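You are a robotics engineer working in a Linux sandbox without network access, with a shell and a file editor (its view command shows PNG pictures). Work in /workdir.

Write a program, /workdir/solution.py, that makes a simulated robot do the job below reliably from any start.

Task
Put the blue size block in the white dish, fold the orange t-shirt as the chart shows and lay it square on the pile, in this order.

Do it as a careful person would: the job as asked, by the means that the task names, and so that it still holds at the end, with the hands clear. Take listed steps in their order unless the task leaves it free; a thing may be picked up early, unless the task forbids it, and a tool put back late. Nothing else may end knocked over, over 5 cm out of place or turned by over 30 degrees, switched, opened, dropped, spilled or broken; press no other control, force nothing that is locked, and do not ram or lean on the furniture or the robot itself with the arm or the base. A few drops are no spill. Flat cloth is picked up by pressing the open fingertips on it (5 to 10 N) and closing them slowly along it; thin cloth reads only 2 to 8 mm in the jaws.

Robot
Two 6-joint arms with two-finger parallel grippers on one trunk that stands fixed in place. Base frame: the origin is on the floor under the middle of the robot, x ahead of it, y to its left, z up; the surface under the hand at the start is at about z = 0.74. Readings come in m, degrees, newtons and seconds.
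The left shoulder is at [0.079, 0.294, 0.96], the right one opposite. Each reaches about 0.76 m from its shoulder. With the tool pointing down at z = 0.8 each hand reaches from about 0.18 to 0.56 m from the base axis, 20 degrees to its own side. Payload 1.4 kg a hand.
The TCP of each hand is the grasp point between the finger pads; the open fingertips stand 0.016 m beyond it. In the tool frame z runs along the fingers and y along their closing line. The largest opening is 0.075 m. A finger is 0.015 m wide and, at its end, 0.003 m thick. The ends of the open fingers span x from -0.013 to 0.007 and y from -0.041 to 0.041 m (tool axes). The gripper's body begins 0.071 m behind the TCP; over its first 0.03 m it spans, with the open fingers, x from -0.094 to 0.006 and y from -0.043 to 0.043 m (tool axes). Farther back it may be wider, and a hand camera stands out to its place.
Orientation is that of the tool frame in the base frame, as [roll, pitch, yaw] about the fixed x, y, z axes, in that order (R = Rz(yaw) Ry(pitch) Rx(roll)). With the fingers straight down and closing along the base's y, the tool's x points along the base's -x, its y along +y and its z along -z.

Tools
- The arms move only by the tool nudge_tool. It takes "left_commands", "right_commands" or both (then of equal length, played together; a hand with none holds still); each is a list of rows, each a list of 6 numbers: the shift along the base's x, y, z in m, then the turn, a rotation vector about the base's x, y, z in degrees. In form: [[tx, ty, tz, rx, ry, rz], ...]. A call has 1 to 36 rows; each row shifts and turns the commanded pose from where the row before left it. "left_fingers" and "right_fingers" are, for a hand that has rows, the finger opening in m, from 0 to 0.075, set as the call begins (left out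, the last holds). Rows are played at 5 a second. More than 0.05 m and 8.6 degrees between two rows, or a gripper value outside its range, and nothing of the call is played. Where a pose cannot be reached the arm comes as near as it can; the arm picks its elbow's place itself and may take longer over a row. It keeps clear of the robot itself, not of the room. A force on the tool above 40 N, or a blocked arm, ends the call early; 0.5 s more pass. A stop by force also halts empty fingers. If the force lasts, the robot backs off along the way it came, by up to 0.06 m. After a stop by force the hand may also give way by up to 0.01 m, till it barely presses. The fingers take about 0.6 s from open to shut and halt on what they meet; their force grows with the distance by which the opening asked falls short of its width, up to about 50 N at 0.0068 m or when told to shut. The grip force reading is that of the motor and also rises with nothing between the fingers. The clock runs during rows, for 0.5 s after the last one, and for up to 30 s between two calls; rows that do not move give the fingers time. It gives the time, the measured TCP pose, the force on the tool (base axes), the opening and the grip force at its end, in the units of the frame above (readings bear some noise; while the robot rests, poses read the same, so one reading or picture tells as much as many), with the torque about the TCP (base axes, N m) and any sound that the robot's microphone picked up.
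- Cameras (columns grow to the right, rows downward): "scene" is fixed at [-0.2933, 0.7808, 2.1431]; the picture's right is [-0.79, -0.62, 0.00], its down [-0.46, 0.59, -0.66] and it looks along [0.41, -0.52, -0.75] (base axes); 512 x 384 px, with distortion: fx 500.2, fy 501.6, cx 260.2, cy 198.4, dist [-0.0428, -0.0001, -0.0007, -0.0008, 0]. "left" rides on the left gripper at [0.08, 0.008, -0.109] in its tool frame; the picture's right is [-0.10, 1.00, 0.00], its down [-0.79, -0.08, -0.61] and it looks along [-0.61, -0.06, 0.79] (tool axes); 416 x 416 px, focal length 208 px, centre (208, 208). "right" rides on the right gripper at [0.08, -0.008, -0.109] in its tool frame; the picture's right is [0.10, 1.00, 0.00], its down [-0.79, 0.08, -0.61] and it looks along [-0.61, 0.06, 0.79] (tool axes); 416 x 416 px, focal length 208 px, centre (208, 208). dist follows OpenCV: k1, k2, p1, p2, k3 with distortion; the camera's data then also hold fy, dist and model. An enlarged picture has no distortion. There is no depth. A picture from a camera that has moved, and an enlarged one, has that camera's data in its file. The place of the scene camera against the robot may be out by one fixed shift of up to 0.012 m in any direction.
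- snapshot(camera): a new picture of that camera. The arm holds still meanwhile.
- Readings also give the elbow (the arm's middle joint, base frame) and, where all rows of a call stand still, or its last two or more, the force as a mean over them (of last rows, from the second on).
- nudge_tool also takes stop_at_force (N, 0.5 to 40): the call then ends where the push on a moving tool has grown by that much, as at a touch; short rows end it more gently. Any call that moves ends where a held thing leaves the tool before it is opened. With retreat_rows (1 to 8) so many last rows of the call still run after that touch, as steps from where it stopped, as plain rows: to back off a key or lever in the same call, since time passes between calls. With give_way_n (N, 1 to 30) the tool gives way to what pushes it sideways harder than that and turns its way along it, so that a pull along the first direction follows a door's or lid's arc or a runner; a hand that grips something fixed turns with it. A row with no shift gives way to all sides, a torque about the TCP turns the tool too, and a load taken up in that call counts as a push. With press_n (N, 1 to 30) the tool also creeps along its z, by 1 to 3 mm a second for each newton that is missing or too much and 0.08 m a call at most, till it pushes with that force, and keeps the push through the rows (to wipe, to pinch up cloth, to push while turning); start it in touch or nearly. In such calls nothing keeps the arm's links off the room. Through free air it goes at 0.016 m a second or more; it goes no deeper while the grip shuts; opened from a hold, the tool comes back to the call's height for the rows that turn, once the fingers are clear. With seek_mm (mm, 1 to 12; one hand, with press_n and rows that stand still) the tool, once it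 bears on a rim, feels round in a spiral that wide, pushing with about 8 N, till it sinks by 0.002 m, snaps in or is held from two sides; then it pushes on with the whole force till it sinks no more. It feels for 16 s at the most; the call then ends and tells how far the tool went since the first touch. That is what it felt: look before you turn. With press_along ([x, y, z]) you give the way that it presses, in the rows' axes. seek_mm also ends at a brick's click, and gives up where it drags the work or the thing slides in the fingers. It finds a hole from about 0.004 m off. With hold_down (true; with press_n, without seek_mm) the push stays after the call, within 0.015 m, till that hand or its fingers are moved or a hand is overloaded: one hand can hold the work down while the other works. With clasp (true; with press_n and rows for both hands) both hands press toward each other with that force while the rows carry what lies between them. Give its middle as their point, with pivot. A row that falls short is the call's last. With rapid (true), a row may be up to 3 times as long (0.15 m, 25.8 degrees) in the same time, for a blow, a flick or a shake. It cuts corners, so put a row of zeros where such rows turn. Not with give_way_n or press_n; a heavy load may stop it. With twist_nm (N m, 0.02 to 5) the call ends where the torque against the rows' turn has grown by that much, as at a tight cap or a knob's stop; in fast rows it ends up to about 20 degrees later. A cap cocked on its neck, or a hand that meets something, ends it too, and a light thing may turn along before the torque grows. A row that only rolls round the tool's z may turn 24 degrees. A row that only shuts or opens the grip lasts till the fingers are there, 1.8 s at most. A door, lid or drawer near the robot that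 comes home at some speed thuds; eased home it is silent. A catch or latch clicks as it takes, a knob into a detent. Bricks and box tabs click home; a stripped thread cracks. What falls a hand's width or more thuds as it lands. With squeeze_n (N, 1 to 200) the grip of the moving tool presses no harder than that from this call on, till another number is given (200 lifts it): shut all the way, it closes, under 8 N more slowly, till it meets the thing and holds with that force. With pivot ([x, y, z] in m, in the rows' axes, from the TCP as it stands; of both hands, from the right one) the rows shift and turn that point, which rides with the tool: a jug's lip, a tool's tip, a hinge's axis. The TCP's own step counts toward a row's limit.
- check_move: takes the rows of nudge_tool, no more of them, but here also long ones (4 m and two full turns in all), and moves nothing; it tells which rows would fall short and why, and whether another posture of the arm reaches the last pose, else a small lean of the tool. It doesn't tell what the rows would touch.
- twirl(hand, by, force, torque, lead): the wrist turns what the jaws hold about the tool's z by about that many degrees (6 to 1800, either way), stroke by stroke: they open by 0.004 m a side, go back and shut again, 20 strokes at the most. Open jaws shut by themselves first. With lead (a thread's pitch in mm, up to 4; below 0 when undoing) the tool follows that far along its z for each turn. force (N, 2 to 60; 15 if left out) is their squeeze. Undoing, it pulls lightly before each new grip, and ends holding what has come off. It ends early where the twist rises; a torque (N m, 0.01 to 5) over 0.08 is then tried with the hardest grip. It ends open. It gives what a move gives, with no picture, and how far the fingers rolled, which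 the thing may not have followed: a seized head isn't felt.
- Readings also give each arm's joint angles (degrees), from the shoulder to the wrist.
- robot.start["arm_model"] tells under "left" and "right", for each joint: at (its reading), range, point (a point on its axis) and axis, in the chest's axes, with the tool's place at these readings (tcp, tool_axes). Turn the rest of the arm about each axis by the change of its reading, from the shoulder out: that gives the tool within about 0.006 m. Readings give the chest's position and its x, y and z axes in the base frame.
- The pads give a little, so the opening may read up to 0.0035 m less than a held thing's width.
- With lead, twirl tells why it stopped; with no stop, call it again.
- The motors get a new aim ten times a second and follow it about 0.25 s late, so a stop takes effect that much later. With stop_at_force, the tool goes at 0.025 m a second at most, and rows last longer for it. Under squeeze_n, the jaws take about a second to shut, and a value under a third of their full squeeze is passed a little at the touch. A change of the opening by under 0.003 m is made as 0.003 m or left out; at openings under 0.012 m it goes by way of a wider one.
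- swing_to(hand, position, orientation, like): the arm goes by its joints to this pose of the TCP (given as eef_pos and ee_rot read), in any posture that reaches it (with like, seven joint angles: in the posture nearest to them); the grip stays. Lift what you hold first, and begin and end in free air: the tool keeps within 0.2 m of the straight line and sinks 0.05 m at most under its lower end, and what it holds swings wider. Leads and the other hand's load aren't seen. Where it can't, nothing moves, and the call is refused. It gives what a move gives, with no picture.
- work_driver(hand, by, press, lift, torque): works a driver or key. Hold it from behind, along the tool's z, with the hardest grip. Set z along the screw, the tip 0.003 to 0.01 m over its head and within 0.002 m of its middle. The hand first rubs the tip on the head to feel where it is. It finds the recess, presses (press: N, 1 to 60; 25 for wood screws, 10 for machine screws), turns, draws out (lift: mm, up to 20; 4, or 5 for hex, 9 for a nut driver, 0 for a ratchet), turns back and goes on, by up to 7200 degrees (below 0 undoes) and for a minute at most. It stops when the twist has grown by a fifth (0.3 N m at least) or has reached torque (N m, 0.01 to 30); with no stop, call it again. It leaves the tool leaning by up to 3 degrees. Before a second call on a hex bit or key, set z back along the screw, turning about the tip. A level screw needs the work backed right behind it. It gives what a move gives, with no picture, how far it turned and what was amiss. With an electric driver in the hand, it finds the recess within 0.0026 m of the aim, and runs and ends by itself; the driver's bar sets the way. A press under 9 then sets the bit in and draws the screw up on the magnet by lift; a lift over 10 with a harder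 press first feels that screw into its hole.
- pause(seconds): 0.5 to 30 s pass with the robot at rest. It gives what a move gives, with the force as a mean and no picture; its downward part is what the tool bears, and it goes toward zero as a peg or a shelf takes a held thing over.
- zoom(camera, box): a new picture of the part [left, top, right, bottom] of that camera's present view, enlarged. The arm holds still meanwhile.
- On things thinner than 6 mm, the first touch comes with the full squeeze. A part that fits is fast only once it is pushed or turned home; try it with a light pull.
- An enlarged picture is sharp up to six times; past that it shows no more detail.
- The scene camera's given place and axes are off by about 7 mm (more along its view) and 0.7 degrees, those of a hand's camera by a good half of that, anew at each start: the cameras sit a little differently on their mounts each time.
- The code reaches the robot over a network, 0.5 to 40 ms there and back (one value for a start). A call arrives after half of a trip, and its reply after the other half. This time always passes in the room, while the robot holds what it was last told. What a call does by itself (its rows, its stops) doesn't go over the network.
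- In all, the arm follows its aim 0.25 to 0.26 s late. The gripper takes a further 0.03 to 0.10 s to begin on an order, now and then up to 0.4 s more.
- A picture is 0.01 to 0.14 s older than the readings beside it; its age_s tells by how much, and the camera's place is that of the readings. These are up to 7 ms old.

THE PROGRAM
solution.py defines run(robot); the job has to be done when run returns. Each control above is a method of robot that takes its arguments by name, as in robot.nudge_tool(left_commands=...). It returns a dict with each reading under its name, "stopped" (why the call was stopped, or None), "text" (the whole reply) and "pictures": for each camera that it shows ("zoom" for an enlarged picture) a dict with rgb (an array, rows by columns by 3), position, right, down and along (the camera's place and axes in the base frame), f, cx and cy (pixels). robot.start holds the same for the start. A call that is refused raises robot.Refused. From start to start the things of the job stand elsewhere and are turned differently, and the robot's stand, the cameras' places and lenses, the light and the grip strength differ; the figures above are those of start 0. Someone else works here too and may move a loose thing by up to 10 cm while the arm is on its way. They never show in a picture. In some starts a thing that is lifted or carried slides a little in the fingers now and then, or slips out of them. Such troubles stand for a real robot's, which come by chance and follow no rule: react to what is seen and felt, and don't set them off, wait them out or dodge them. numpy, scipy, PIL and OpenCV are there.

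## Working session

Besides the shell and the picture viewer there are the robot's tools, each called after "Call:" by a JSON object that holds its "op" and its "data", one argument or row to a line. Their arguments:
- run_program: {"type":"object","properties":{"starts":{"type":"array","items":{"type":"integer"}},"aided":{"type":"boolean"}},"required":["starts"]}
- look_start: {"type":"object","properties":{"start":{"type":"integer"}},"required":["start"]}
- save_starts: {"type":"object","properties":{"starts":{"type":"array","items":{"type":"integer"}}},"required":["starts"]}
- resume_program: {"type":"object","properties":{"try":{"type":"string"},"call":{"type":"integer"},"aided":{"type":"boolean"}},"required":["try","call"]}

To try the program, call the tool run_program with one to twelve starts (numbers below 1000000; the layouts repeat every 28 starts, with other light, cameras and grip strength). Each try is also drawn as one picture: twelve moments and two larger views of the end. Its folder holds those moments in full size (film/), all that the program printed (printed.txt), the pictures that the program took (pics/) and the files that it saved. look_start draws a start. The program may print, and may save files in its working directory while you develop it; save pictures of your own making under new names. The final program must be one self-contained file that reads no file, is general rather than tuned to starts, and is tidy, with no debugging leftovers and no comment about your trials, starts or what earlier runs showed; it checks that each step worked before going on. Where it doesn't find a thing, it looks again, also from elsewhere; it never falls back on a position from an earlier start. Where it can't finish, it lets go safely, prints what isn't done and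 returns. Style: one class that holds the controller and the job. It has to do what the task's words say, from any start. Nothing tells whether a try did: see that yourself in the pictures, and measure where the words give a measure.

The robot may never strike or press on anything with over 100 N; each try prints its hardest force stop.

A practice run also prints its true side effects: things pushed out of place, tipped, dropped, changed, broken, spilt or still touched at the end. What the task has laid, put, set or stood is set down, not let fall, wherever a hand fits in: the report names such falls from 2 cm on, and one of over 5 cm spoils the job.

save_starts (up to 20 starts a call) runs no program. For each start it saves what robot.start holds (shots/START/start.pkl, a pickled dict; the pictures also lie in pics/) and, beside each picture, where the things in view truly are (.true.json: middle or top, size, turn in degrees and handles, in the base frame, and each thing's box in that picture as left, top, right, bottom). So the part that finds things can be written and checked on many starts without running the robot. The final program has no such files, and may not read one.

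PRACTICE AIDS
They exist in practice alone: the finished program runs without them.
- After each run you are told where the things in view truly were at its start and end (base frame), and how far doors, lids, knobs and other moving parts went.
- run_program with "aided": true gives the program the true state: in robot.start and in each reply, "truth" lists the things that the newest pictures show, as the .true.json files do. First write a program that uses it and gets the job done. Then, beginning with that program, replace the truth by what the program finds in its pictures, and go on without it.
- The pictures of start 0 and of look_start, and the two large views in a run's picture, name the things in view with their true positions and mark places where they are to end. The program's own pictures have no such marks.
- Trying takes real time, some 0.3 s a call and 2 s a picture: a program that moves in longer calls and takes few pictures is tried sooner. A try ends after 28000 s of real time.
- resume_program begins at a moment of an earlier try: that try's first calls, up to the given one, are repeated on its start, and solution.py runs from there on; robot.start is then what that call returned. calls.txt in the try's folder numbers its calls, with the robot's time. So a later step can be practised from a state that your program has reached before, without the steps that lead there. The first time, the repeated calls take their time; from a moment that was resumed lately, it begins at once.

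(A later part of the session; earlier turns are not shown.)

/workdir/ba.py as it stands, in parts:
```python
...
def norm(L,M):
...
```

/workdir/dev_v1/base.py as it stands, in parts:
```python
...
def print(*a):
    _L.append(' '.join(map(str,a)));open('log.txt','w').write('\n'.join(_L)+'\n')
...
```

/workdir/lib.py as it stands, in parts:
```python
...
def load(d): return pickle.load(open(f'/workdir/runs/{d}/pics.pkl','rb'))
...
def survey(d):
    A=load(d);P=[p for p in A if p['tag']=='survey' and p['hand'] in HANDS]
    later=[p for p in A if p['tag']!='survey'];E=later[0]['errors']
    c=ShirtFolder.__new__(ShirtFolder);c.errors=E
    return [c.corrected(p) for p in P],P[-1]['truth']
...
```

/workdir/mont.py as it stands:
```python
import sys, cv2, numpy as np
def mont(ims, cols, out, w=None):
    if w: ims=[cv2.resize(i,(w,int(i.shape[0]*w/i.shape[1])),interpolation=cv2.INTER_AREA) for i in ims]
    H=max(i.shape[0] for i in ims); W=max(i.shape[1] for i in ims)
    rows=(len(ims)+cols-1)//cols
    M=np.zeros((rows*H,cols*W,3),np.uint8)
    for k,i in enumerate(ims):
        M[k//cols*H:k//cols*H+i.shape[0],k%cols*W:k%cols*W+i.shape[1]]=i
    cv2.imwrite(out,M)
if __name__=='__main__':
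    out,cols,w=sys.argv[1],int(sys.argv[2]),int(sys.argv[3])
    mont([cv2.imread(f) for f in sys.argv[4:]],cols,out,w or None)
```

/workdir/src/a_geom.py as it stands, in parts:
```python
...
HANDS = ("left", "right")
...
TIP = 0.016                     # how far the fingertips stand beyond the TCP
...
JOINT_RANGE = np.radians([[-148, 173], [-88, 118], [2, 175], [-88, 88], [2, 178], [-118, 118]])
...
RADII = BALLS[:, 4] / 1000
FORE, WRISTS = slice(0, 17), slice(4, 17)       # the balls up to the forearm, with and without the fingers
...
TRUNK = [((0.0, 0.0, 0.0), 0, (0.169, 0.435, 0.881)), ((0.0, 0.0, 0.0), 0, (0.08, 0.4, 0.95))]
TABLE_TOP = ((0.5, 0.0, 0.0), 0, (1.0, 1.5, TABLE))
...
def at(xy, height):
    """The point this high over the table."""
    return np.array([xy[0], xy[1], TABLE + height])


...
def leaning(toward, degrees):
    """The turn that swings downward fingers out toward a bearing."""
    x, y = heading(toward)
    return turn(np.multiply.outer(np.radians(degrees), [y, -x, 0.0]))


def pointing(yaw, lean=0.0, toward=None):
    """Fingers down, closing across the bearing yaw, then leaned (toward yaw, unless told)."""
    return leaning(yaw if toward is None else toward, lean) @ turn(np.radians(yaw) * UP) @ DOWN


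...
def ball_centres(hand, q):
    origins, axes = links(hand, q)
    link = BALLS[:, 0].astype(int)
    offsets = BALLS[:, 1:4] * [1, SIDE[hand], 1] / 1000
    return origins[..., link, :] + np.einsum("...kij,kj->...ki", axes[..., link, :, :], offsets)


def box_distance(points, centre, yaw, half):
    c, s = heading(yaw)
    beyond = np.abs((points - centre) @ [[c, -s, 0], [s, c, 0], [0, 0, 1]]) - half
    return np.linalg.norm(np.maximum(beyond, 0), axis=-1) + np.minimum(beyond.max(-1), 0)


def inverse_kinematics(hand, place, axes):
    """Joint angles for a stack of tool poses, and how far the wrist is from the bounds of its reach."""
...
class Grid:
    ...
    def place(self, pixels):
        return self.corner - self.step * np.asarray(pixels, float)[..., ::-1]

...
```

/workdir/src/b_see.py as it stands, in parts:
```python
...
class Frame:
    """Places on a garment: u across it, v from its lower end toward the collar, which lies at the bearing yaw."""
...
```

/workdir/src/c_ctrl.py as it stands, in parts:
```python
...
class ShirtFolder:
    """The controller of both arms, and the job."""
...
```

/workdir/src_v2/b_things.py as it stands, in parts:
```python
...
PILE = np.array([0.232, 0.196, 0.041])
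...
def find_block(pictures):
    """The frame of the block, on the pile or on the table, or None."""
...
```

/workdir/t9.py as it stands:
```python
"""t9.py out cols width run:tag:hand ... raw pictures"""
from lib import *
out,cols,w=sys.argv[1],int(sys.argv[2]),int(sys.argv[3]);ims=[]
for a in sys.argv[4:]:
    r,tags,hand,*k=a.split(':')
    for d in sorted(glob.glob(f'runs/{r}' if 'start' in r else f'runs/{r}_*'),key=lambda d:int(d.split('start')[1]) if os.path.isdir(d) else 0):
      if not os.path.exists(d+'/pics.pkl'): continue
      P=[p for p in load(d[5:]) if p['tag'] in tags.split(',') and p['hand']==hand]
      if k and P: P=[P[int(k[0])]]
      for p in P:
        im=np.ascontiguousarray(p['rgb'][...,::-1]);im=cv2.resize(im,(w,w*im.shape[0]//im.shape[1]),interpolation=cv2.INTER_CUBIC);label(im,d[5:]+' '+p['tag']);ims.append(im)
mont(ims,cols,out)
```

View /workdir/v/a.png

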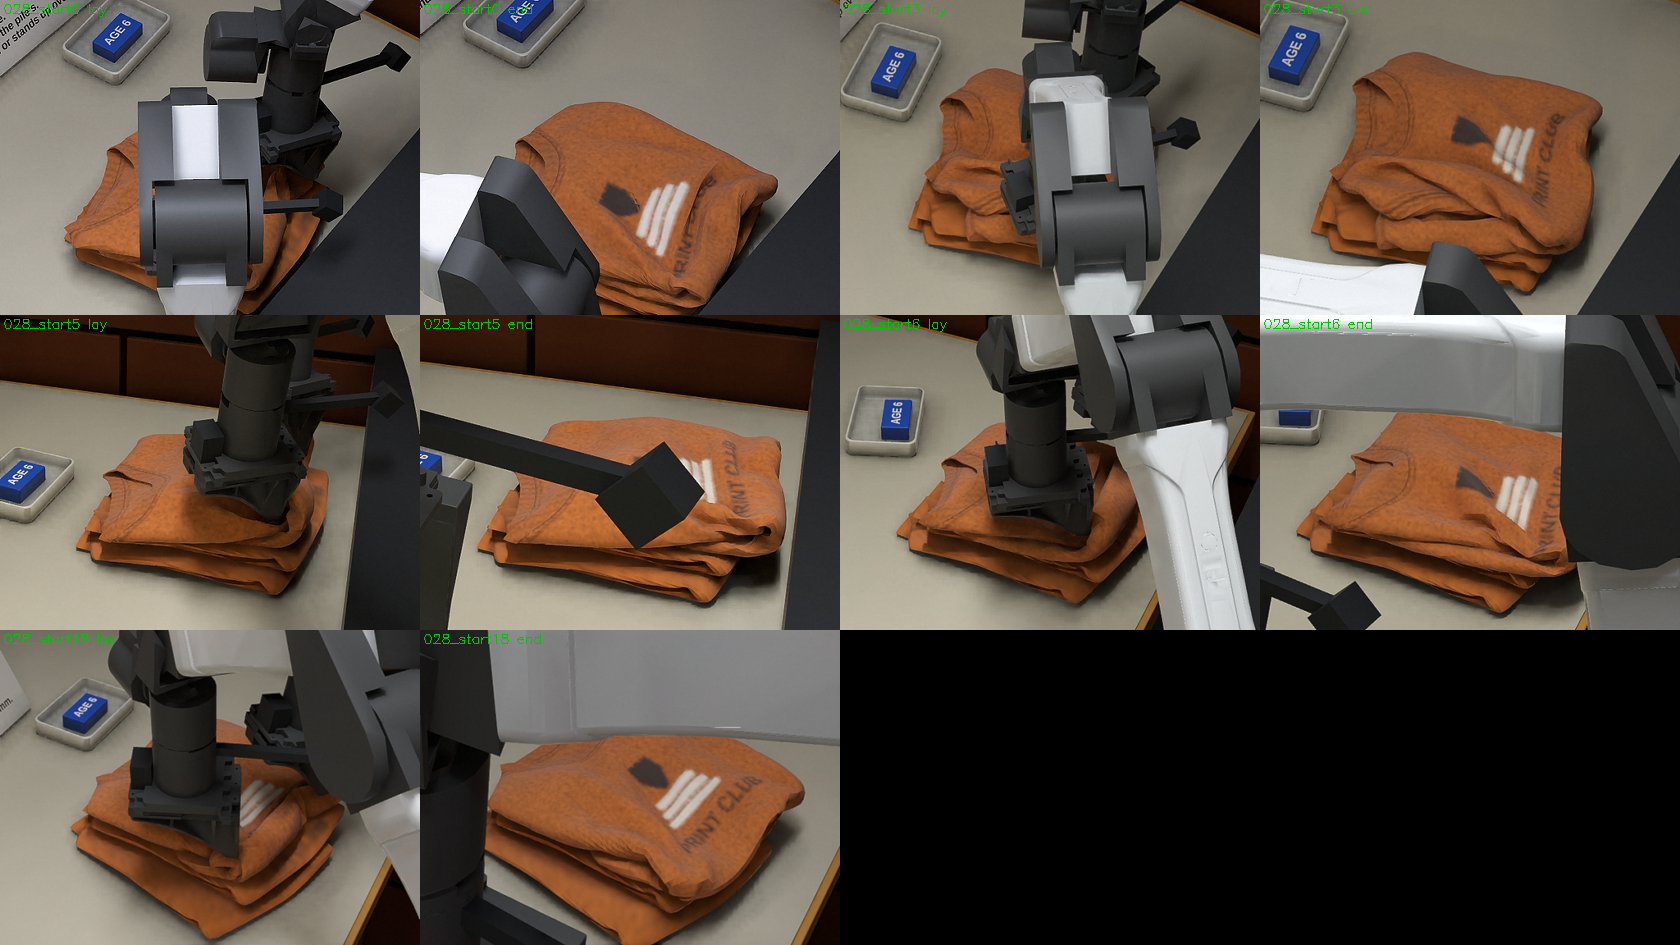

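```bash
cd /workdir && ls runs/028_start6 runs | head -40 | tr '\n' ' '; echo; awk '/^#/{if($4!=t){print $1,$2,$3,$4};t=$4}' runs/028_start3/log.txt | tr '\n' ';'; echo; grep -B4 -A1 "^STOP strip" runs/028_start6/log.txt runs/028_start7/log.txt | cut -c1-260 | sed 's/runs.028_start//; s/log.txt//'; grep -B3 -A1 "^STOP" runs/028_start4/log.txt | cut -c1-260; grep -B3 -A1 "^STOP \(pick\|flat\)" runs/028_start[567]/log.txt | cut -c1-230| sed 's/runs.028_start//; s/log.txt//'
```

```text
runs: 002_start0 003_start6 004_start10 004_start15 004_start16 004_start6 005_start10 005_start15 005_start16 005_start3 005_start4 005_start6 005_start8 005_start9 006_start0 006_start10 006_start15 006_start16 006_start2 006_start4 006_start6 006_start9 007_start4 008_start0 008_start16 008_start2 008_start6 009_start2 010_start0 011_start2 012_start0 012_start4 012_start6 013_start2 014_start0 014_start2 014_start4 014_start6 015_start2 
#1 t1.4 rt1 survey;#27 t39.5 rt153 block;#32 t53.8 rt200 pick;#35 t58.4 rt206 block;#43 t66.8 rt222 pick;#46 t70.9 rt234 block;#50 t77.9 rt251 put;#53 t83.9 rt261 block;#57 t93.8 rt279 shake;#58 t95.6 rt282 S1;#60 t99.8 rt333 shake;#64 t115.4 rt735 tip;#67 t119.6 rt791 shake;#73 t138.2 rt1024 laid;#77 t141.6 rt1074 H1;#84 t163.6 rt1289 flat;#95 t185.1 rt1480 one;#105 t207.2 rt1693 strip;#118 t233.4 rt2008 pile;#129 t241.1 rt2021 packet;#144 t269.4 rt2696 done;#154 t274.3 rt2704 end;
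6/-#109 t214.8 rt1957 strip | l [0.413 0.246 1.033] e[ 0 -1  3] gap75.0  y0 l8 t-1 | r [ 0.25  -0.28   0.979] e[ 0  0 -5] gap75.0  y30 l-0 t0 
6/-#111 t216.5 rt1960 strip | l [0.31  0.389 1.032] e[-3  2  2] gap75.0  y0 l4 t1 | r [ 0.25 -0.28  0.98] e[ 0  0 -5] gap75.0  y30 l-0 t0 
6/-    strip truth [[0.38, 0.017, 0.748], [0.371, 0.025, 0.75], [0.421, 0.364, 0.749], [0.387, 0.39, 0.785], [0.467, 0.469, 0.742]] 0.43 0.785
6/-#113 t221.1 rt1990 strip | l [0.451 0.026 0.745] e[ 2 -2 13] gap57.0  y-43 l-3 t4 | r [0.323 0.039 0.746] e[ 2  0 13] gap57.0  y33 l36 t8 
6/:STOP strip stopped in row 2 (right hand): the force on the tool passed its limit at 40 N (the readings are from after the stop); the commanded pose is now the measured one
6/-#114 t221.9 rt2003 strip | l [0.45  0.027 0.744] e[0 0 0] gap21.3  y-43 l-4 t4 | r [0.324 0.039 0.747] e[0 0 0] gap48.0  y33 l36 t7 stopped in row 2 (right hand): the force on the tool passed its limit at 40 N (the readings are from aft
--
6/-#118 t228.1 rt2026 strip | l [0.414 0.253 1.032] e[ 0 -1  2] gap75.0  y0 l9 t-1 | r [ 0.248 -0.277  0.983] e[-2  3 -2] gap75.0  y30 l-0 t1 
6/-#120 t229.8 rt2028 strip | l [0.315 0.392 1.029] e[ 1 -2 -1] gap75.0  y0 l4 t1 | r [ 0.248 -0.277  0.983] e[-2  3 -2] gap75.0  y30 l-0 t1 
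6/-    strip truth [[0.386, 0.017, 0.747], [0.38, 0.023, 0.75], [0.421, 0.364, 0.749], [0.387, 0.39, 0.785], [0.467, 0.469, 0.742]] 0.43 0.785
6/-#122 t234.5 rt2044 strip | l [0.452 0.026 0.744] e[ 2 -1 11] gap51.9  y-46 l-3 t5 | r [0.322 0.038 0.746] e[ 0  0 13] gap51.9  y32 l35 t9 
6/:STOP strip stopped in row 3 (right hand): the force on the tool passed its limit at 40 N (the readings are from after the stop); the commanded pose is now the measured one
6/-#123 t235.8 rt2059 strip | l [0.453 0.027 0.743] e[0 0 0] gap4.8  y-45 l-3 t5 | r [0.324 0.043 0.746] e[0 0 0] gap2.7  y33 l38 t11 stopped in row 3 (right hand): the force on the tool passed its limit at 40 N (the readings are from afte
--
7/-#115 t217.4 rt1782 strip | l [0.35  0.363 1.03 ] e[13 -1  0] gap75.1  y0 l8 t2 | r [ 0.253 -0.278  0.987] e[3 2 1] gap74.8  y30 l1 t-0 
7/-#116 t218.6 rt1783 strip | l [0.35  0.363 1.03 ] e[13 -1  0] gap75.1  y0 l8 t2 | r [ 0.253 -0.278  0.987] e[3 2 1] gap74.8  y30 l1 t-0 
7/-    strip truth [[0.493, -0.004, 0.767], [0.36, 0.026, 0.783], [0.447, 0.312, 0.758], [0.454, 0.321, 0.778], [0.451, 0.417, 0.742]] 0.5 0.791
7/-#118 t223.1 rt1820 strip | l [ 0.531 -0.01   0.747] e[15 -4 15] gap52.0  y-39 l16 t7 | r [ 0.39  -0.003  0.749] e[ 2  1 16] gap51.7  y18 l41 t12 
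7/:STOP strip stopped in row 2 (right hand): the force on the tool passed its limit at 40 N (the readings are from after the stop); the commanded pose is now the measured one
7/-#119 t223.9 rt1840 strip | l [ 0.531 -0.012  0.748] e[0 0 0] gap32.0  y-39 l17 t7 | r [ 0.391 -0.001  0.749] e[0 0 0] gap40.5  y18 l42 t13 stopped in row 2 (right hand): the force on the tool passed its limit at 40 N (the readings are f
#50 t91.8 rt380 shake | l [0.325 0.196 0.742] e[ 0 -1  7] gap5.6  y-40 l0 t-0 | r [ 0.249 -0.278  0.986] e[-1  2  1] gap74.9  y30 l0 t-0 
PINCH shake (0.035, 0.007) [('l', 5.6)]
#51 t98.2 rt764 shake | l [ 0.384 -0.097  1.324] e[  4   2 -10] gap2.8  y18 l47 t-74 | r [ 0.249 -0.278  0.986] e[-1  2  1] gap74.9  y30 l0 t-0 
STOP shake stopped in row 7 (left hand): the force on the tool passed its limit at 40 N (the readings are from after the stop); the commanded pose is now the measured one
#52 t100.4 rt834 shake | l [0.378 0.011 1.244] e[0 0 0] gap2.4  y10 l29 t-51 | r [ 0.25  -0.278  0.986] e[0 0 0] gap74.9  y30 l0 t-0 stopped in row 7 (left hand): the force on the tool passed its limit at 40 N (the readings are from after the stop); the comman
5/-#81 t163.3 rt1406 flat | l [0.351 0.385 1.025] e[ 1  2 -5] gap74.7  y0 l8 t2 | r [ 0.25  -0.279  0.989] e[0 0 4] gap75.0  y30 l0 t0 
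5/-    flat truth [[0.568, -0.024, 0.772], [0.288, 0.054, 0.75], [0.223, 0.33, 0.741], [0.68, 0.349, 0.749], [0.482, 0.433, 0.742]] 0.86 0.779
5/-#83 t168.2 rt1443 flat | l [0.232 0.335 0.739] e[4 7 6] gap43.3  y-81 l-7 t0 | r [0.31  0.036 0.747] e[ 4  2 14] gap43.9  y88 l1 t-0 
5/:STOP flat stopped in row 1 (left hand): the force on the tool passed its limit at 40 N (the readings are from after the stop); the commanded pose is now the measured one
5/-#84 t169.0 rt1464 flat | l [0.238 0.34  0.742] e[0 0 0] gap33.1  y-81 l-9 t1 | r [0.313 0.035 0.749] e[0 0 0] gap8.4  y87 l1 t-1 stopped in row 1 (left hand): the force on the tool passed its limit at 40 N 
--
6/-#27 t45.5 rt164 block | l [0.318 0.4   1.008] e[-2  0 -2] gap75.0  y-0 l-1 t-0 | r [ 0.361 -0.108  0.948] e[1 1 2] gap75.0  y52 l9 t-0 
6/-#29 t47.3 rt166 block | l [0.318 0.4   1.008] e[-2  0 -2] gap75.0  y-0 l-1 t-0 | r [ 0.363 -0.114  0.946] e[ 0  2 -1] gap75.0  y12 l9 t0 
6/-#31 t50.3 rt173 pick | l [0.318 0.4   1.008] e[-2  0 -2] gap75.0  y-0 l-0 t-0 | r [ 0.369 -0.106  0.774] e[ 3  2 25] gap75.0  y0 l19 t0 
6/:STOP pick stopped in row 1 (right hand): the force on the tool passed its limit at 40 N (the readings are from after the stop); the commanded pose is now the measured one
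6/-#32 t51.2 rt175 pick | l [0.318 0.399 1.008] e[0 0 0] gap75.0  y-0 l-0 t-0 | r [ 0.37  -0.105  0.778] e[0 0 0] gap59.4  y1 l20 t-0 stopped in row 1 (right hand): the force on the tool passed its limit at 40
--
7/-#27 t49.0 rt176 block | l [0.319 0.401 1.008] e[ 0  1 -2] gap75.1  y-0 l3 t1 | r [ 0.364 -0.177  0.947] e[0 1 2] gap75.1  y40 l6 t-0 
7/-#29 t50.8 rt180 block | l [0.319 0.401 1.008] e[ 0  1 -2] gap75.1  y-0 l3 t1 | r [ 0.369 -0.189  0.945] e[0 2 0] gap75.1  y1 l6 t0 
7/-#31 t53.9 rt186 pick | l [0.319 0.401 1.008] e[ 0  1 -2] gap75.1  y-0 l3 t1 | r [ 0.363 -0.186  0.776] e[ 6  2 27] gap74.8  y4 l23 t-0 
7/:STOP pick stopped in row 1 (right hand): the force on the tool passed its limit at 40 N (the readings are from after the stop); the commanded pose is now the measured one
7/-#32 t54.7 rt188 pick | l [0.319 0.402 1.008] e[0 0 0] gap75.1  y-0 l3 t1 | r [ 0.366 -0.185  0.779] e[0 0 0] gap68.0  y3 l24 t0 stopped in row 1 (right hand): the force on the tool passed its limit at 40 N 
```

```bash
cd /workdir && sed -n '1,3p' runs/028_start7/calls.txt | cut -c1-400; grep -n "" runs/028_start7/calls.txt | sed -n '128,140p' | cut -c1-420; cat runs/028_start6/printed.txt | head; cat dry.py fake.py
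```

```text
1 1.4 s nudge_tool
2 1.4 s snapshot
3 1.5 s snapshot
128:128 233.8 s snapshot
129:129 238.4 s nudge_tool
130:130 240.1 s nudge_tool
131:131 242.1 s nudge_tool
132:132 244.5 s nudge_tool
133:133 244.5 s snapshot
134:134 246.3 s nudge_tool
135:135 246.3 s snapshot
136:136 247.9 s nudge_tool
137:137 247.9 s snapshot
138:138 252.6 s nudge_tool
139:139 254.3 s nudge_tool
140:140 256.1 s nudge_tool
import sys,os,time,re;sys.path.insert(0,'/workdir')
from fake import *
import lib
os.chdir('/tmp');S.Dev.scene=S.Com.tell=lambda s:None;S.Dev.snap=lambda s,h:None;S.Com.zoom=lambda *a:None
G=S.WORK_PLACE
for st in map(int,sys.argv[1:]):
    f=F(st);T=lib.survey([d for d in lib.SURVEYS if d.endswith(f'start{st}')][0])[1];d=S.Exp(f);t=time.time()
    fr=lambda k,o:S.Frame(T[k]['centre'][:2],S.wrap(T[k]['yaw']+o,180));edge=max(0.157,float(np.round((T['pile']['centre'][0]-0.21)/0.05)*0.05+0.02))
    S.Dev.calibrate=lambda s,P:True;S.Dev.corrected=lambda s,p:p;S.find_table_edge=lambda P:edge;S.find_pile=lambda P:fr('pile',90);S.find_dish=lambda *a:fr('white dish',90)
    S.find_block=lambda *a:fr('white dish',90) if any('put' in l for l in d.lines) else S.Frame(fr('blue size block',90).origin,fr('blue size block',90).yaw,0.041)
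    S.find_cuff=lambda c:S.Frame(np.array(T['orange t-shirt']['own_corners'][3][:2])+[-0.03,-0.04],-20)
    S.Dev.gap=lambda s,h:0.06 if d.tag in('pick','put','block') else 0.003
    xc=0.48
    def cloth(*a):
        if not hasattr(d,'shirt'): return G.fill(S.rectangle((0.38,d.hem_y+0.2),90,0.42,0.05))
        if d.tag in('laid','flat'): return G.fill(d.shirt.place(S.PATTERN))
        if d.tag=='one': return G.fill(d.shirt.place(np.clip(S.PATTERN,[-0.1,0],[0.225,1])))
        if d.tag=='strip': return G.fill(S.rectangle(d.shirt.place([0,0.24]),d.shirt.yaw,0.48,0.19))
        return G.fill(S.rectangle(d.shirt.place([0,0.122]),d.shirt.yaw,0.245,0.2))
    S.find_cloth=cloth;S.Exp.collar_of=lambda s,F,e:e
    S.find_flap_corner=lambda P,g:g
    d.go();d.save();print(st,round(time.time()-t),round(f.t),'edge',edge,'hem',round(d.hem_y,3))
    for l in d.lines:
        m=re.search(r'CL n\d+ (-?\d+)/(-?\d+)/(-?\d+)',l)
        if os.environ.get('V') and re.search(os.environ['V'],l) or 'OFF' in l or m and (min(map(int,m.groups()))<6 or int(m[1])<16): print(re.sub(r' e\[.*?\] gap\S*|rt\d+ ','',l))
"""dry run of solution.py against a kinematic dummy"""
import pickle,sys,numpy as np,json,os
from scipy.spatial.transform import Rotation as Rot
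import types
S=types.ModuleType('<run_path>');exec(compile(open('/workdir/solution.py').read(),'solution.py','exec'),S.__dict__)
def truth(st): return [t for c in('scene','left','right') for t in json.load(open(f'/workdir/shots/{st}/pics/000_{c}.true.json'))['things']]
class F:
    class Refused(Exception): pass
    def __init__(s,st):
        s.start=pickle.load(open(f'/workdir/shots/{st}/start.pkl','rb'));s.t=0;s.cl=[];s.start['truth']=truth(st)
        s.r=dict(s.start,text='',stopped=None);s.P={h:(np.array(s.r[h+'_eef_pos']),Rot.from_euler('xyz',s.r[h+'_ee_rot'],degrees=True)) for h in S.HANDS}
    def nudge_tool(s,**k):
        s.r=dict(s.r);n=max(len(k.get(h+'_commands',[])) for h in S.HANDS);assert n<=36;c=b=j=9
        for i in range(n):
          for h in S.HANDS:
            p,R=s.P[h];r=k[h+'_commands'][i]
            assert np.linalg.norm(r[:3])<=0.05 and np.linalg.norm(r[3:])<=8.6,r
            s.P[h]=p+r[:3],Rot.from_rotvec(r[3:],degrees=True)*R
          Q={h:S.inverse_kinematics(h,s.P[h][0],s.P[h][1].as_matrix()) for h in S.HANDS};B=[S.ball_centres(h,Q[h][0]) for h in S.HANDS]
          c=min(c,(np.linalg.norm(B[0][:,None]-B[1],axis=-1)-S.RADII-S.RADII[:,None]).min())
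          b=min(b,*[(S.box_distance(x,*box)-S.RADII)[:17].min() for x in B for box in S.TRUNK])
          j=min(j,*[min(Q[h][1].min(),0.17*(Q[h][0]-S.JOINT_RANGE[:,0]).min(),0.17*(S.JOINT_RANGE[:,1]-Q[h][0]).min()) for h in S.HANDS])
        for h in S.HANDS:
            p,R=s.P[h];s.r[h+'_eef_pos']=p.tolist();s.r[h+'_ee_rot']=R.as_euler('xyz',degrees=True).tolist()
            q=np.degrees(Q[h][0]);s.r[h+'_joint angles']=[q[0],q[1],0,*q[2:]]
            if h+'_fingers' in k: s.r[h+'_finger_gap']=max(k[h+'_fingers'],0.003)
        s.cl.append((n,round(c*1000),round(b*1000),round(j*1000)))
        s.t+=n*.2+.5;s.r['time']=s.t;s.r['text']=f'CL n{n} {c*1000:.0f}/{b*1000:.0f}/{j*1000:.0f}';return s.r
    def snapshot(s,camera): return s.r
```

```bash
cd /workdir && python3 - <<'E'
from lib import *
for st in range(19):
    d=f'028_start{st}'
    if not os.path.exists(f'runs/{d}/pics.pkl'): continue
    A=load(d);P=[p for p in A if p['tag']=='block']
    S,T=survey(d);b=find_block(S);t=T['blue size block']
    out=[f"{d} true {t['centre']} survey {b.origin} {b.height}"]
    for k in range(0,len(P)-1,2):
        b=find_block(P[k:k+2]);t=P[k+1]['truth']['blue size block']
        if b is not None and k<6: out.append(f"| #{P[k]['call']} {b.origin} {b.height} t{t['centre']}")
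    print(*out)
E
```

```text
028_start0 true [0.284, -0.052, 0.791] survey [ 0.28  -0.051] 0.041 | #27 [ 0.284 -0.05 ] 0.041 t[0.284, -0.052, 0.791] | #41 [ 0.569 -0.207] 0.002 t[0.567, -0.209, 0.754]
028_start1 true [0.288, -0.155, 0.791] survey [ 0.288 -0.152] 0.041 | #27 [ 0.287 -0.153] 0.041 t[0.288, -0.155, 0.791] | #41 [ 0.55  -0.171] 0.002 t[0.548, -0.175, 0.754]
028_start2 true [0.42, -0.168, 0.791] survey [ 0.418 -0.165] 0.041 | #27 [ 0.42  -0.165] 0.041 t[0.42, -0.168, 0.791] | #41 [ 0.689 -0.171] 0.002 t[0.689, -0.175, 0.754]
028_start3 true [0.323, -0.114, 0.791] survey [ 0.321 -0.114] 0.041 | #29 [ 0.324 -0.115] 0.041 t[0.323, -0.114, 0.791] | #36 [ 0.413 -0.14 ] 0.041 t[0.412, -0.14, 0.791] | #40 [ 0.415 -0.139] 0.041 t[0.412, -0.14, 0.791]
028_start4 true [0.293, -0.258, 0.791] survey [ 0.292 -0.26 ] 0.041 | #29 [ 0.293 -0.261] 0.041 t[0.293, -0.258, 0.791] | #43 [ 0.563 -0.224] 0.002 t[0.56, -0.223, 0.754]
028_start5 true [0.279, -0.148, 0.791] survey [ 0.28  -0.148] 0.041 | #28 [ 0.281 -0.149] 0.041 t[0.279, -0.148, 0.791] | #43 [ 0.545 -0.163] 0.002 t[0.541, -0.165, 0.754]
028_start6 true [0.356, -0.117, 0.791] survey [ 0.353 -0.118] 0.041 | #28 [ 0.364 -0.109] 0.002 t[0.356, -0.117, 0.791] | #43 [ 0.615 -0.216] 0.002 t[0.61, -0.217, 0.754]
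028_start7 true [0.348, -0.192, 0.791] survey [ 0.349 -0.191] 0.041 | #28 [ 0.357 -0.188] 0.002 t[0.348, -0.192, 0.791] | #36 [ 0.352 -0.189] 0.041 t[0.35, -0.189, 0.791]
028_start8 true [0.314, -0.212, 0.791] survey [ 0.312 -0.212] 0.041 | #29 [ 0.314 -0.212] 0.041 t[0.314, -0.212, 0.791] | #45 [ 0.603 -0.106] 0.002 t[0.598, -0.111, 0.754]
028_start9 true [0.365, -0.237, 0.791] survey [ 0.364 -0.239] 0.041 | #27 [ 0.366 -0.239] 0.041 t[0.365, -0.237, 0.791] | #41 [ 0.628 -0.212] 0.002 t[0.623, -0.21, 0.754]
028_start10 true [0.336, -0.214, 0.791] survey [ 0.335 -0.211] 0.041 | #30 [ 0.337 -0.212] 0.041 t[0.336, -0.214, 0.791] | #37 [ 0.298 -0.254] 0.041 t[0.298, -0.256, 0.791] | #41 [ 0.299 -0.254] 0.041 t[0.298, -0.256, 0.791]
028_start18 true [0.427, -0.051, 0.791] survey [ 0.426 -0.049] 0.041 | #27 [ 0.429 -0.047] 0.041 t[0.427, -0.051, 0.791] | #41 [ 0.705 -0.193] 0.002 t[0.698, -0.199, 0.754]
```

```bash
cd /workdir
cat > srch.py <<'E'
from lib import *
c=ShirtFolder.__new__(ShirtFolder);c.errors={h:np.zeros(12) for h in HANDS};c.shifts={h:np.zeros(3) for h in HANDS}
def room(aims,obst=()):
    B={};o=[]
    for h in HANDS:
        p,R=aims[h];q,reach=inverse_kinematics(h,p-TIP*R[:,2],R);B[h]=ball_centres(h,q)
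        o+=[reach[0],min(0.17*(q-JOINT_RANGE[:,0]).min(),0.17*(JOINT_RANGE[:,1]-q).min()),
            min([(box_distance(B[h][FORE],*b)-RADII[FORE]).min() for b in TRUNK]+[(box_distance(B[h][WRISTS],*b)-RADII[WRISTS]).min() for b in (TABLE_TOP,)+tuple(obst)])]
    arm=(np.linalg.norm(B['left'][:,None]-B['right'],axis=-1)-RADII-RADII[:,None]).min()
    return np.round(np.r_[arm,o]*1000).astype(int)
if __name__=='__main__':
  for x0,y0 in((0.41,0.02),(0.395,0.15)):
    F=Frame((x0,y0),86);pile=(at((0.36,y0-0.07-0.1),0),0,PILE*[.5,.5,1])
    for hs in(0.062,0.075):
      print('x0,y0,hs',x0,y0,hs,'  arm | l reach joint obst | r reach joint obst')
      pl,pr=at(F.place([hs,.017]),0),at(F.place([-hs,.017]),0)
      for yl in(0,-15,-30):
        res=[]
        for tilt in(0,15,30,45):
          for lean in(0,10,20,30,40):
            for yr in(-15,0,15):
              for ll in(0,8):
                R=leaning(F.yaw,tilt)@pointing(F.yaw-90+yr,lean);L=pointing(F.yaw-90+yl,ll)
                r=room({'left':(pl,L),'right':(pr+[0,0,.012],R)},[pile]);res.append((min(r[0]-12,*r[1:]),tilt,lean,yr,ll,r))
        res.sort(key=lambda t:-t[0])
        print(' yl',yl,*[f"t{t[1]} l{t[2]} y{t[3]} ll{t[4]} {t[5]}" for t in res[:3]],sep=' | ')
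E
python3 srch.py
```

```text
x0,y0,hs 0.41 0.02 0.062   arm | l reach joint obst | r reach joint obst
 yl | 0 | t45 l40 y-15 ll8 [ 24  36 107  60 273 111   6] | t30 l40 y15 ll0 [ 19   4  45  59 277 108  10] | t45 l40 y-15 ll0 [ 31   4  45  59 273 111   6]
 yl | -15 | t30 l20 y-15 ll8 [ 23  35 108  56 208 147  21] | t30 l30 y-15 ll8 [ 23  35 108  56 223 135  23] | t30 l40 y-15 ll8 [ 22  35 108  56 231 125  14]
 yl | -30 | t30 l30 y-15 ll8 [ 42  35 109  45 223 135  23] | t30 l20 y0 ll8 [ 31  35 109  45 217 154  25] | t30 l20 y15 ll8 [ 30  35 109  45 224 149  22]
x0,y0,hs 0.41 0.02 0.075   arm | l reach joint obst | r reach joint obst
 yl | 0 | t0 l40 y15 ll8 [ 17  24  96  59 192 175   1] | t45 l30 y-15 ll8 [ 28  24  96  59 273 111   1] | t45 l30 y0 ll8 [ 27  24  96  59 285 102   1]
 yl | -15 | t30 l20 y-15 ll8 [ 25  24  97  60 216 143  21] | t30 l10 y-15 ll8 [ 26  24  97  60 196 156  11] | t30 l30 y-15 ll8 [ 27  24  97  60 230 131  10]
 yl | -30 | t30 l20 y15 ll8 [ 40  23  97  51 233 142  22] | t30 l20 y-15 ll8 [ 46  23  97  51 216 143  21] | t30 l20 y0 ll8 [ 43  23  97  51 226 147  19]
x0,y0,hs 0.395 0.15 0.062   arm | l reach joint obst | r reach joint obst
 yl | 0 | t45 l30 y-15 ll0 [ 29  71 114  59 170  97   1] | t45 l30 y-15 ll8 [ 23 106 155  60 170  97   1] | t45 l20 y0 ll0 [ 20  71 114  59 171 148   0]
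 yl | -15 | t30 l20 y-15 ll8 [ 23 105 156  49 116 113  21] | t30 l20 y-15 ll0 [ 22  70 113  46 116 113  21] | t30 l30 y-15 ll0 [ 20  70 113  46 121 104   8]
 yl | -30 | t30 l20 y-15 ll0 [ 32  71 114  33 116 113  21] | t30 l20 y15 ll8 [ 30 106 155  41 134 200  22] | t30 l20 y0 ll0 [ 32  71 114  33 126 157  17]
x0,y0,hs 0.395 0.15 0.075   arm | l reach joint obst | r reach joint obst
 yl | 0 | t45 l20 y0 ll0 [ 25  59 105  58 178 145   0] | t45 l20 y0 ll8 [ 18  93 148  59 178 145   0] | t30 l0 y-15 ll0 [ 13  59 105  58  95 131  -2]
 yl | -15 | t30 l10 y-15 ll0 [ 24  57 104  54 111 120  11] | t30 l10 y-15 ll8 [ 26  93 149  55 111 120  11] | t30 l20 y-15 ll0 [ 25  57 104  54 122 110   9]
 yl | -30 | t30 l10 y0 ll0 [ 30  59 105  40 111 163  18] | t30 l10 y0 ll8 [ 32  93 148  44 111 163  18] | t30 l10 y15 ll8 [ 25  93 148  44 112 201  26]
```

```bash
cd /workdir && cat > srch2.py <<'E'
from srch import *
for x0,y0 in((0.41,0.0),(0.395,0.15)):
    F=Frame((x0,y0),86);pile=(at((0.36,y0-0.07-0.1),0),0,PILE*[.5,.5,1])
    for hs in(0.062,0.075):
      print('x0,y0,hs',x0,y0,hs,'  arm | l reach joint obst | r reach joint obst')
      pl,pr=at(F.place([hs,.017]),0),at(F.place([-hs,.017]),0)
      for yr in(0,-15):
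       for lr in (0,15,25):
        res=[]
        for tilt in(20,30,40,50):
          for ll in(-10,0,10):
            for yl in(-15,0):
                R=pointing(F.yaw-90+yr,lr);L=leaning(F.yaw,-tilt)@pointing(F.yaw-90+yl,ll)
                r=room({'left':(pl+[0,0,.015],L),'right':(pr,R)},[pile]);res.append((min(r[0]-12,*r[1:],16)-tilt/20+yl/20,tilt,ll,yl,r))
        res.sort(key=lambda t:-t[0])
        print(' yr',yr,'lr',lr,*[f"t{t[1]} ll{t[2]} yl{t[3]} {t[4]}" for t in res[:2]],sep=' | ')
E
python3 srch2.py
```

```text
x0,y0,hs 0.41 0.0 0.062   arm | l reach joint obst | r reach joint obst
 yr | 0 | lr | 0 | t50 ll-10 yl0 [ 32  15  88  12  74 115  47] | t50 ll-10 yl-15 [ 24  17  89  31  74 115  47]
 yr | 0 | lr | 15 | t50 ll0 yl0 [ 30  66 119  21 117 165  45] | t40 ll0 yl-15 [ 30  57 149  51 117 165  45]
 yr | 0 | lr | 25 | t50 ll0 yl0 [ 32  66 119  21 143 192  28] | t40 ll0 yl-15 [ 32  57 149  51 143 192  28]
 yr | -15 | lr | 0 | t50 ll-10 yl0 [ 24  15  88  12  83 121  37] | t40 ll-10 yl0 [ 27   9  70  26  83 121  37]
 yr | -15 | lr | 15 | t40 ll0 yl0 [ 30  57 148  37 111 152  49] | t50 ll0 yl0 [ 40  66 119  21 111 152  49]
 yr | -15 | lr | 25 | t50 ll0 yl0 [ 40  66 119  21 126 143  33] | t50 ll10 yl0 [ 34 114 132  29 126 143  33]
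x0,y0,hs 0.41 0.0 0.075   arm | l reach joint obst | r reach joint obst
 yr | 0 | lr | 0 | t50 ll0 yl0 [ 30  53 118  21  83 121  48] | t50 ll0 yl-15 [ 34  54 119  37  83 121  48]
 yr | 0 | lr | 15 | t50 ll0 yl0 [ 31  53 118  21 124 168  32] | t40 ll0 yl-15 [ 33  44 143  51 124 168  32]
 yr | 0 | lr | 25 | t50 ll0 yl0 [ 39  53 118  21 149 187  15] | t40 ll0 yl-15 [ 41  44 143  51 149 187  15]
 yr | -15 | lr | 0 | t40 ll0 yl0 [ 32  44 144  37  92 126  37] | t50 ll0 yl0 [ 41  53 118  21  92 126  37]
 yr | -15 | lr | 15 | t40 ll0 yl0 [ 28  44 144  37 118 147  36] | t30 ll0 yl-15 [ 29  31 118  62 118 147  36]
 yr | -15 | lr | 25 | t30 ll0 yl-15 [ 29  31 118  62 132 138  20] | t50 ll0 yl0 [ 44  53 118  21 132 138  20]
x0,y0,hs 0.395 0.15 0.062   arm | l reach joint obst | r reach joint obst
 yr | 0 | lr | 0 | t20 ll-10 yl0 [-15  40  68  51 -31  24  31] | t20 ll0 yl0 [ -7  84 126  64 -31  24  31]
 yr | 0 | lr | 15 | t30 ll-10 yl0 [13 41 69 39  0 35 30] | t20 ll-10 yl-15 [12 41 70 59  0 35 30]
 yr | 0 | lr | 25 | t40 ll-10 yl0 [30 38 64 26 18 99 13] | t30 ll-10 yl-15 [27 44 73 51 18 99 13]
 yr | -15 | lr | 0 | t20 ll0 yl0 [ -5  84 126  64 -21  23  28] | t20 ll10 yl0 [ -3 130 180  75 -21  23  28]
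 yr | -15 | lr | 15 | t20 ll-10 yl0 [10 40 68 51 -6 30 31] | t30 ll-10 yl0 [20 41 69 39 -6 30 31]
 yr | -15 | lr | 25 | t30 ll-10 yl0 [19 41 69 39  0 33 18] | t20 ll-10 yl-15 [13 41 70 59  0 33 18]
x0,y0,hs 0.395 0.15 0.075   arm | l reach joint obst | r reach joint obst
 yr | 0 | lr | 0 | t20 ll-10 yl0 [ -4  27  56  51 -25  23  34] | t20 ll0 yl0 [-11  71 118  64 -25  23  34]
 yr | 0 | lr | 15 | t40 ll-10 yl0 [17 25 51 26  5 64 17] | t30 ll0 yl-15 [ 17  75 123  62   5  64  17]
 yr | 0 | lr | 25 | t20 ll-10 yl0 [ 14  27  56  51  22 102   0] | t30 ll-10 yl0 [ 18  28  57  39  22 102   0]
 yr | -15 | lr | 0 | t20 ll10 yl0 [  2 117 174  75 -14  23  31] | t30 ll-10 yl0 [ 14  28  57  39 -14  23  31]
 yr | -15 | lr | 15 | t30 ll-10 yl0 [13 28 57 39 -1 29 21] | t30 ll0 yl0 [ 14  73 122  52  -1  29  21]
 yr | -15 | lr | 25 | t40 ll0 yl0 [ 27  72 122  37   4  52   5] | t30 ll0 yl-15 [ 29  75 123  62   4  52   5]
```

```bash
cd /workdir && python3 t7.py v/a.png 0.001 3 028:strip && python3 t8.py v/b.png 0.0006 6 028:one:right:.07 028:one:left:.07
```

```text
(no output)
```

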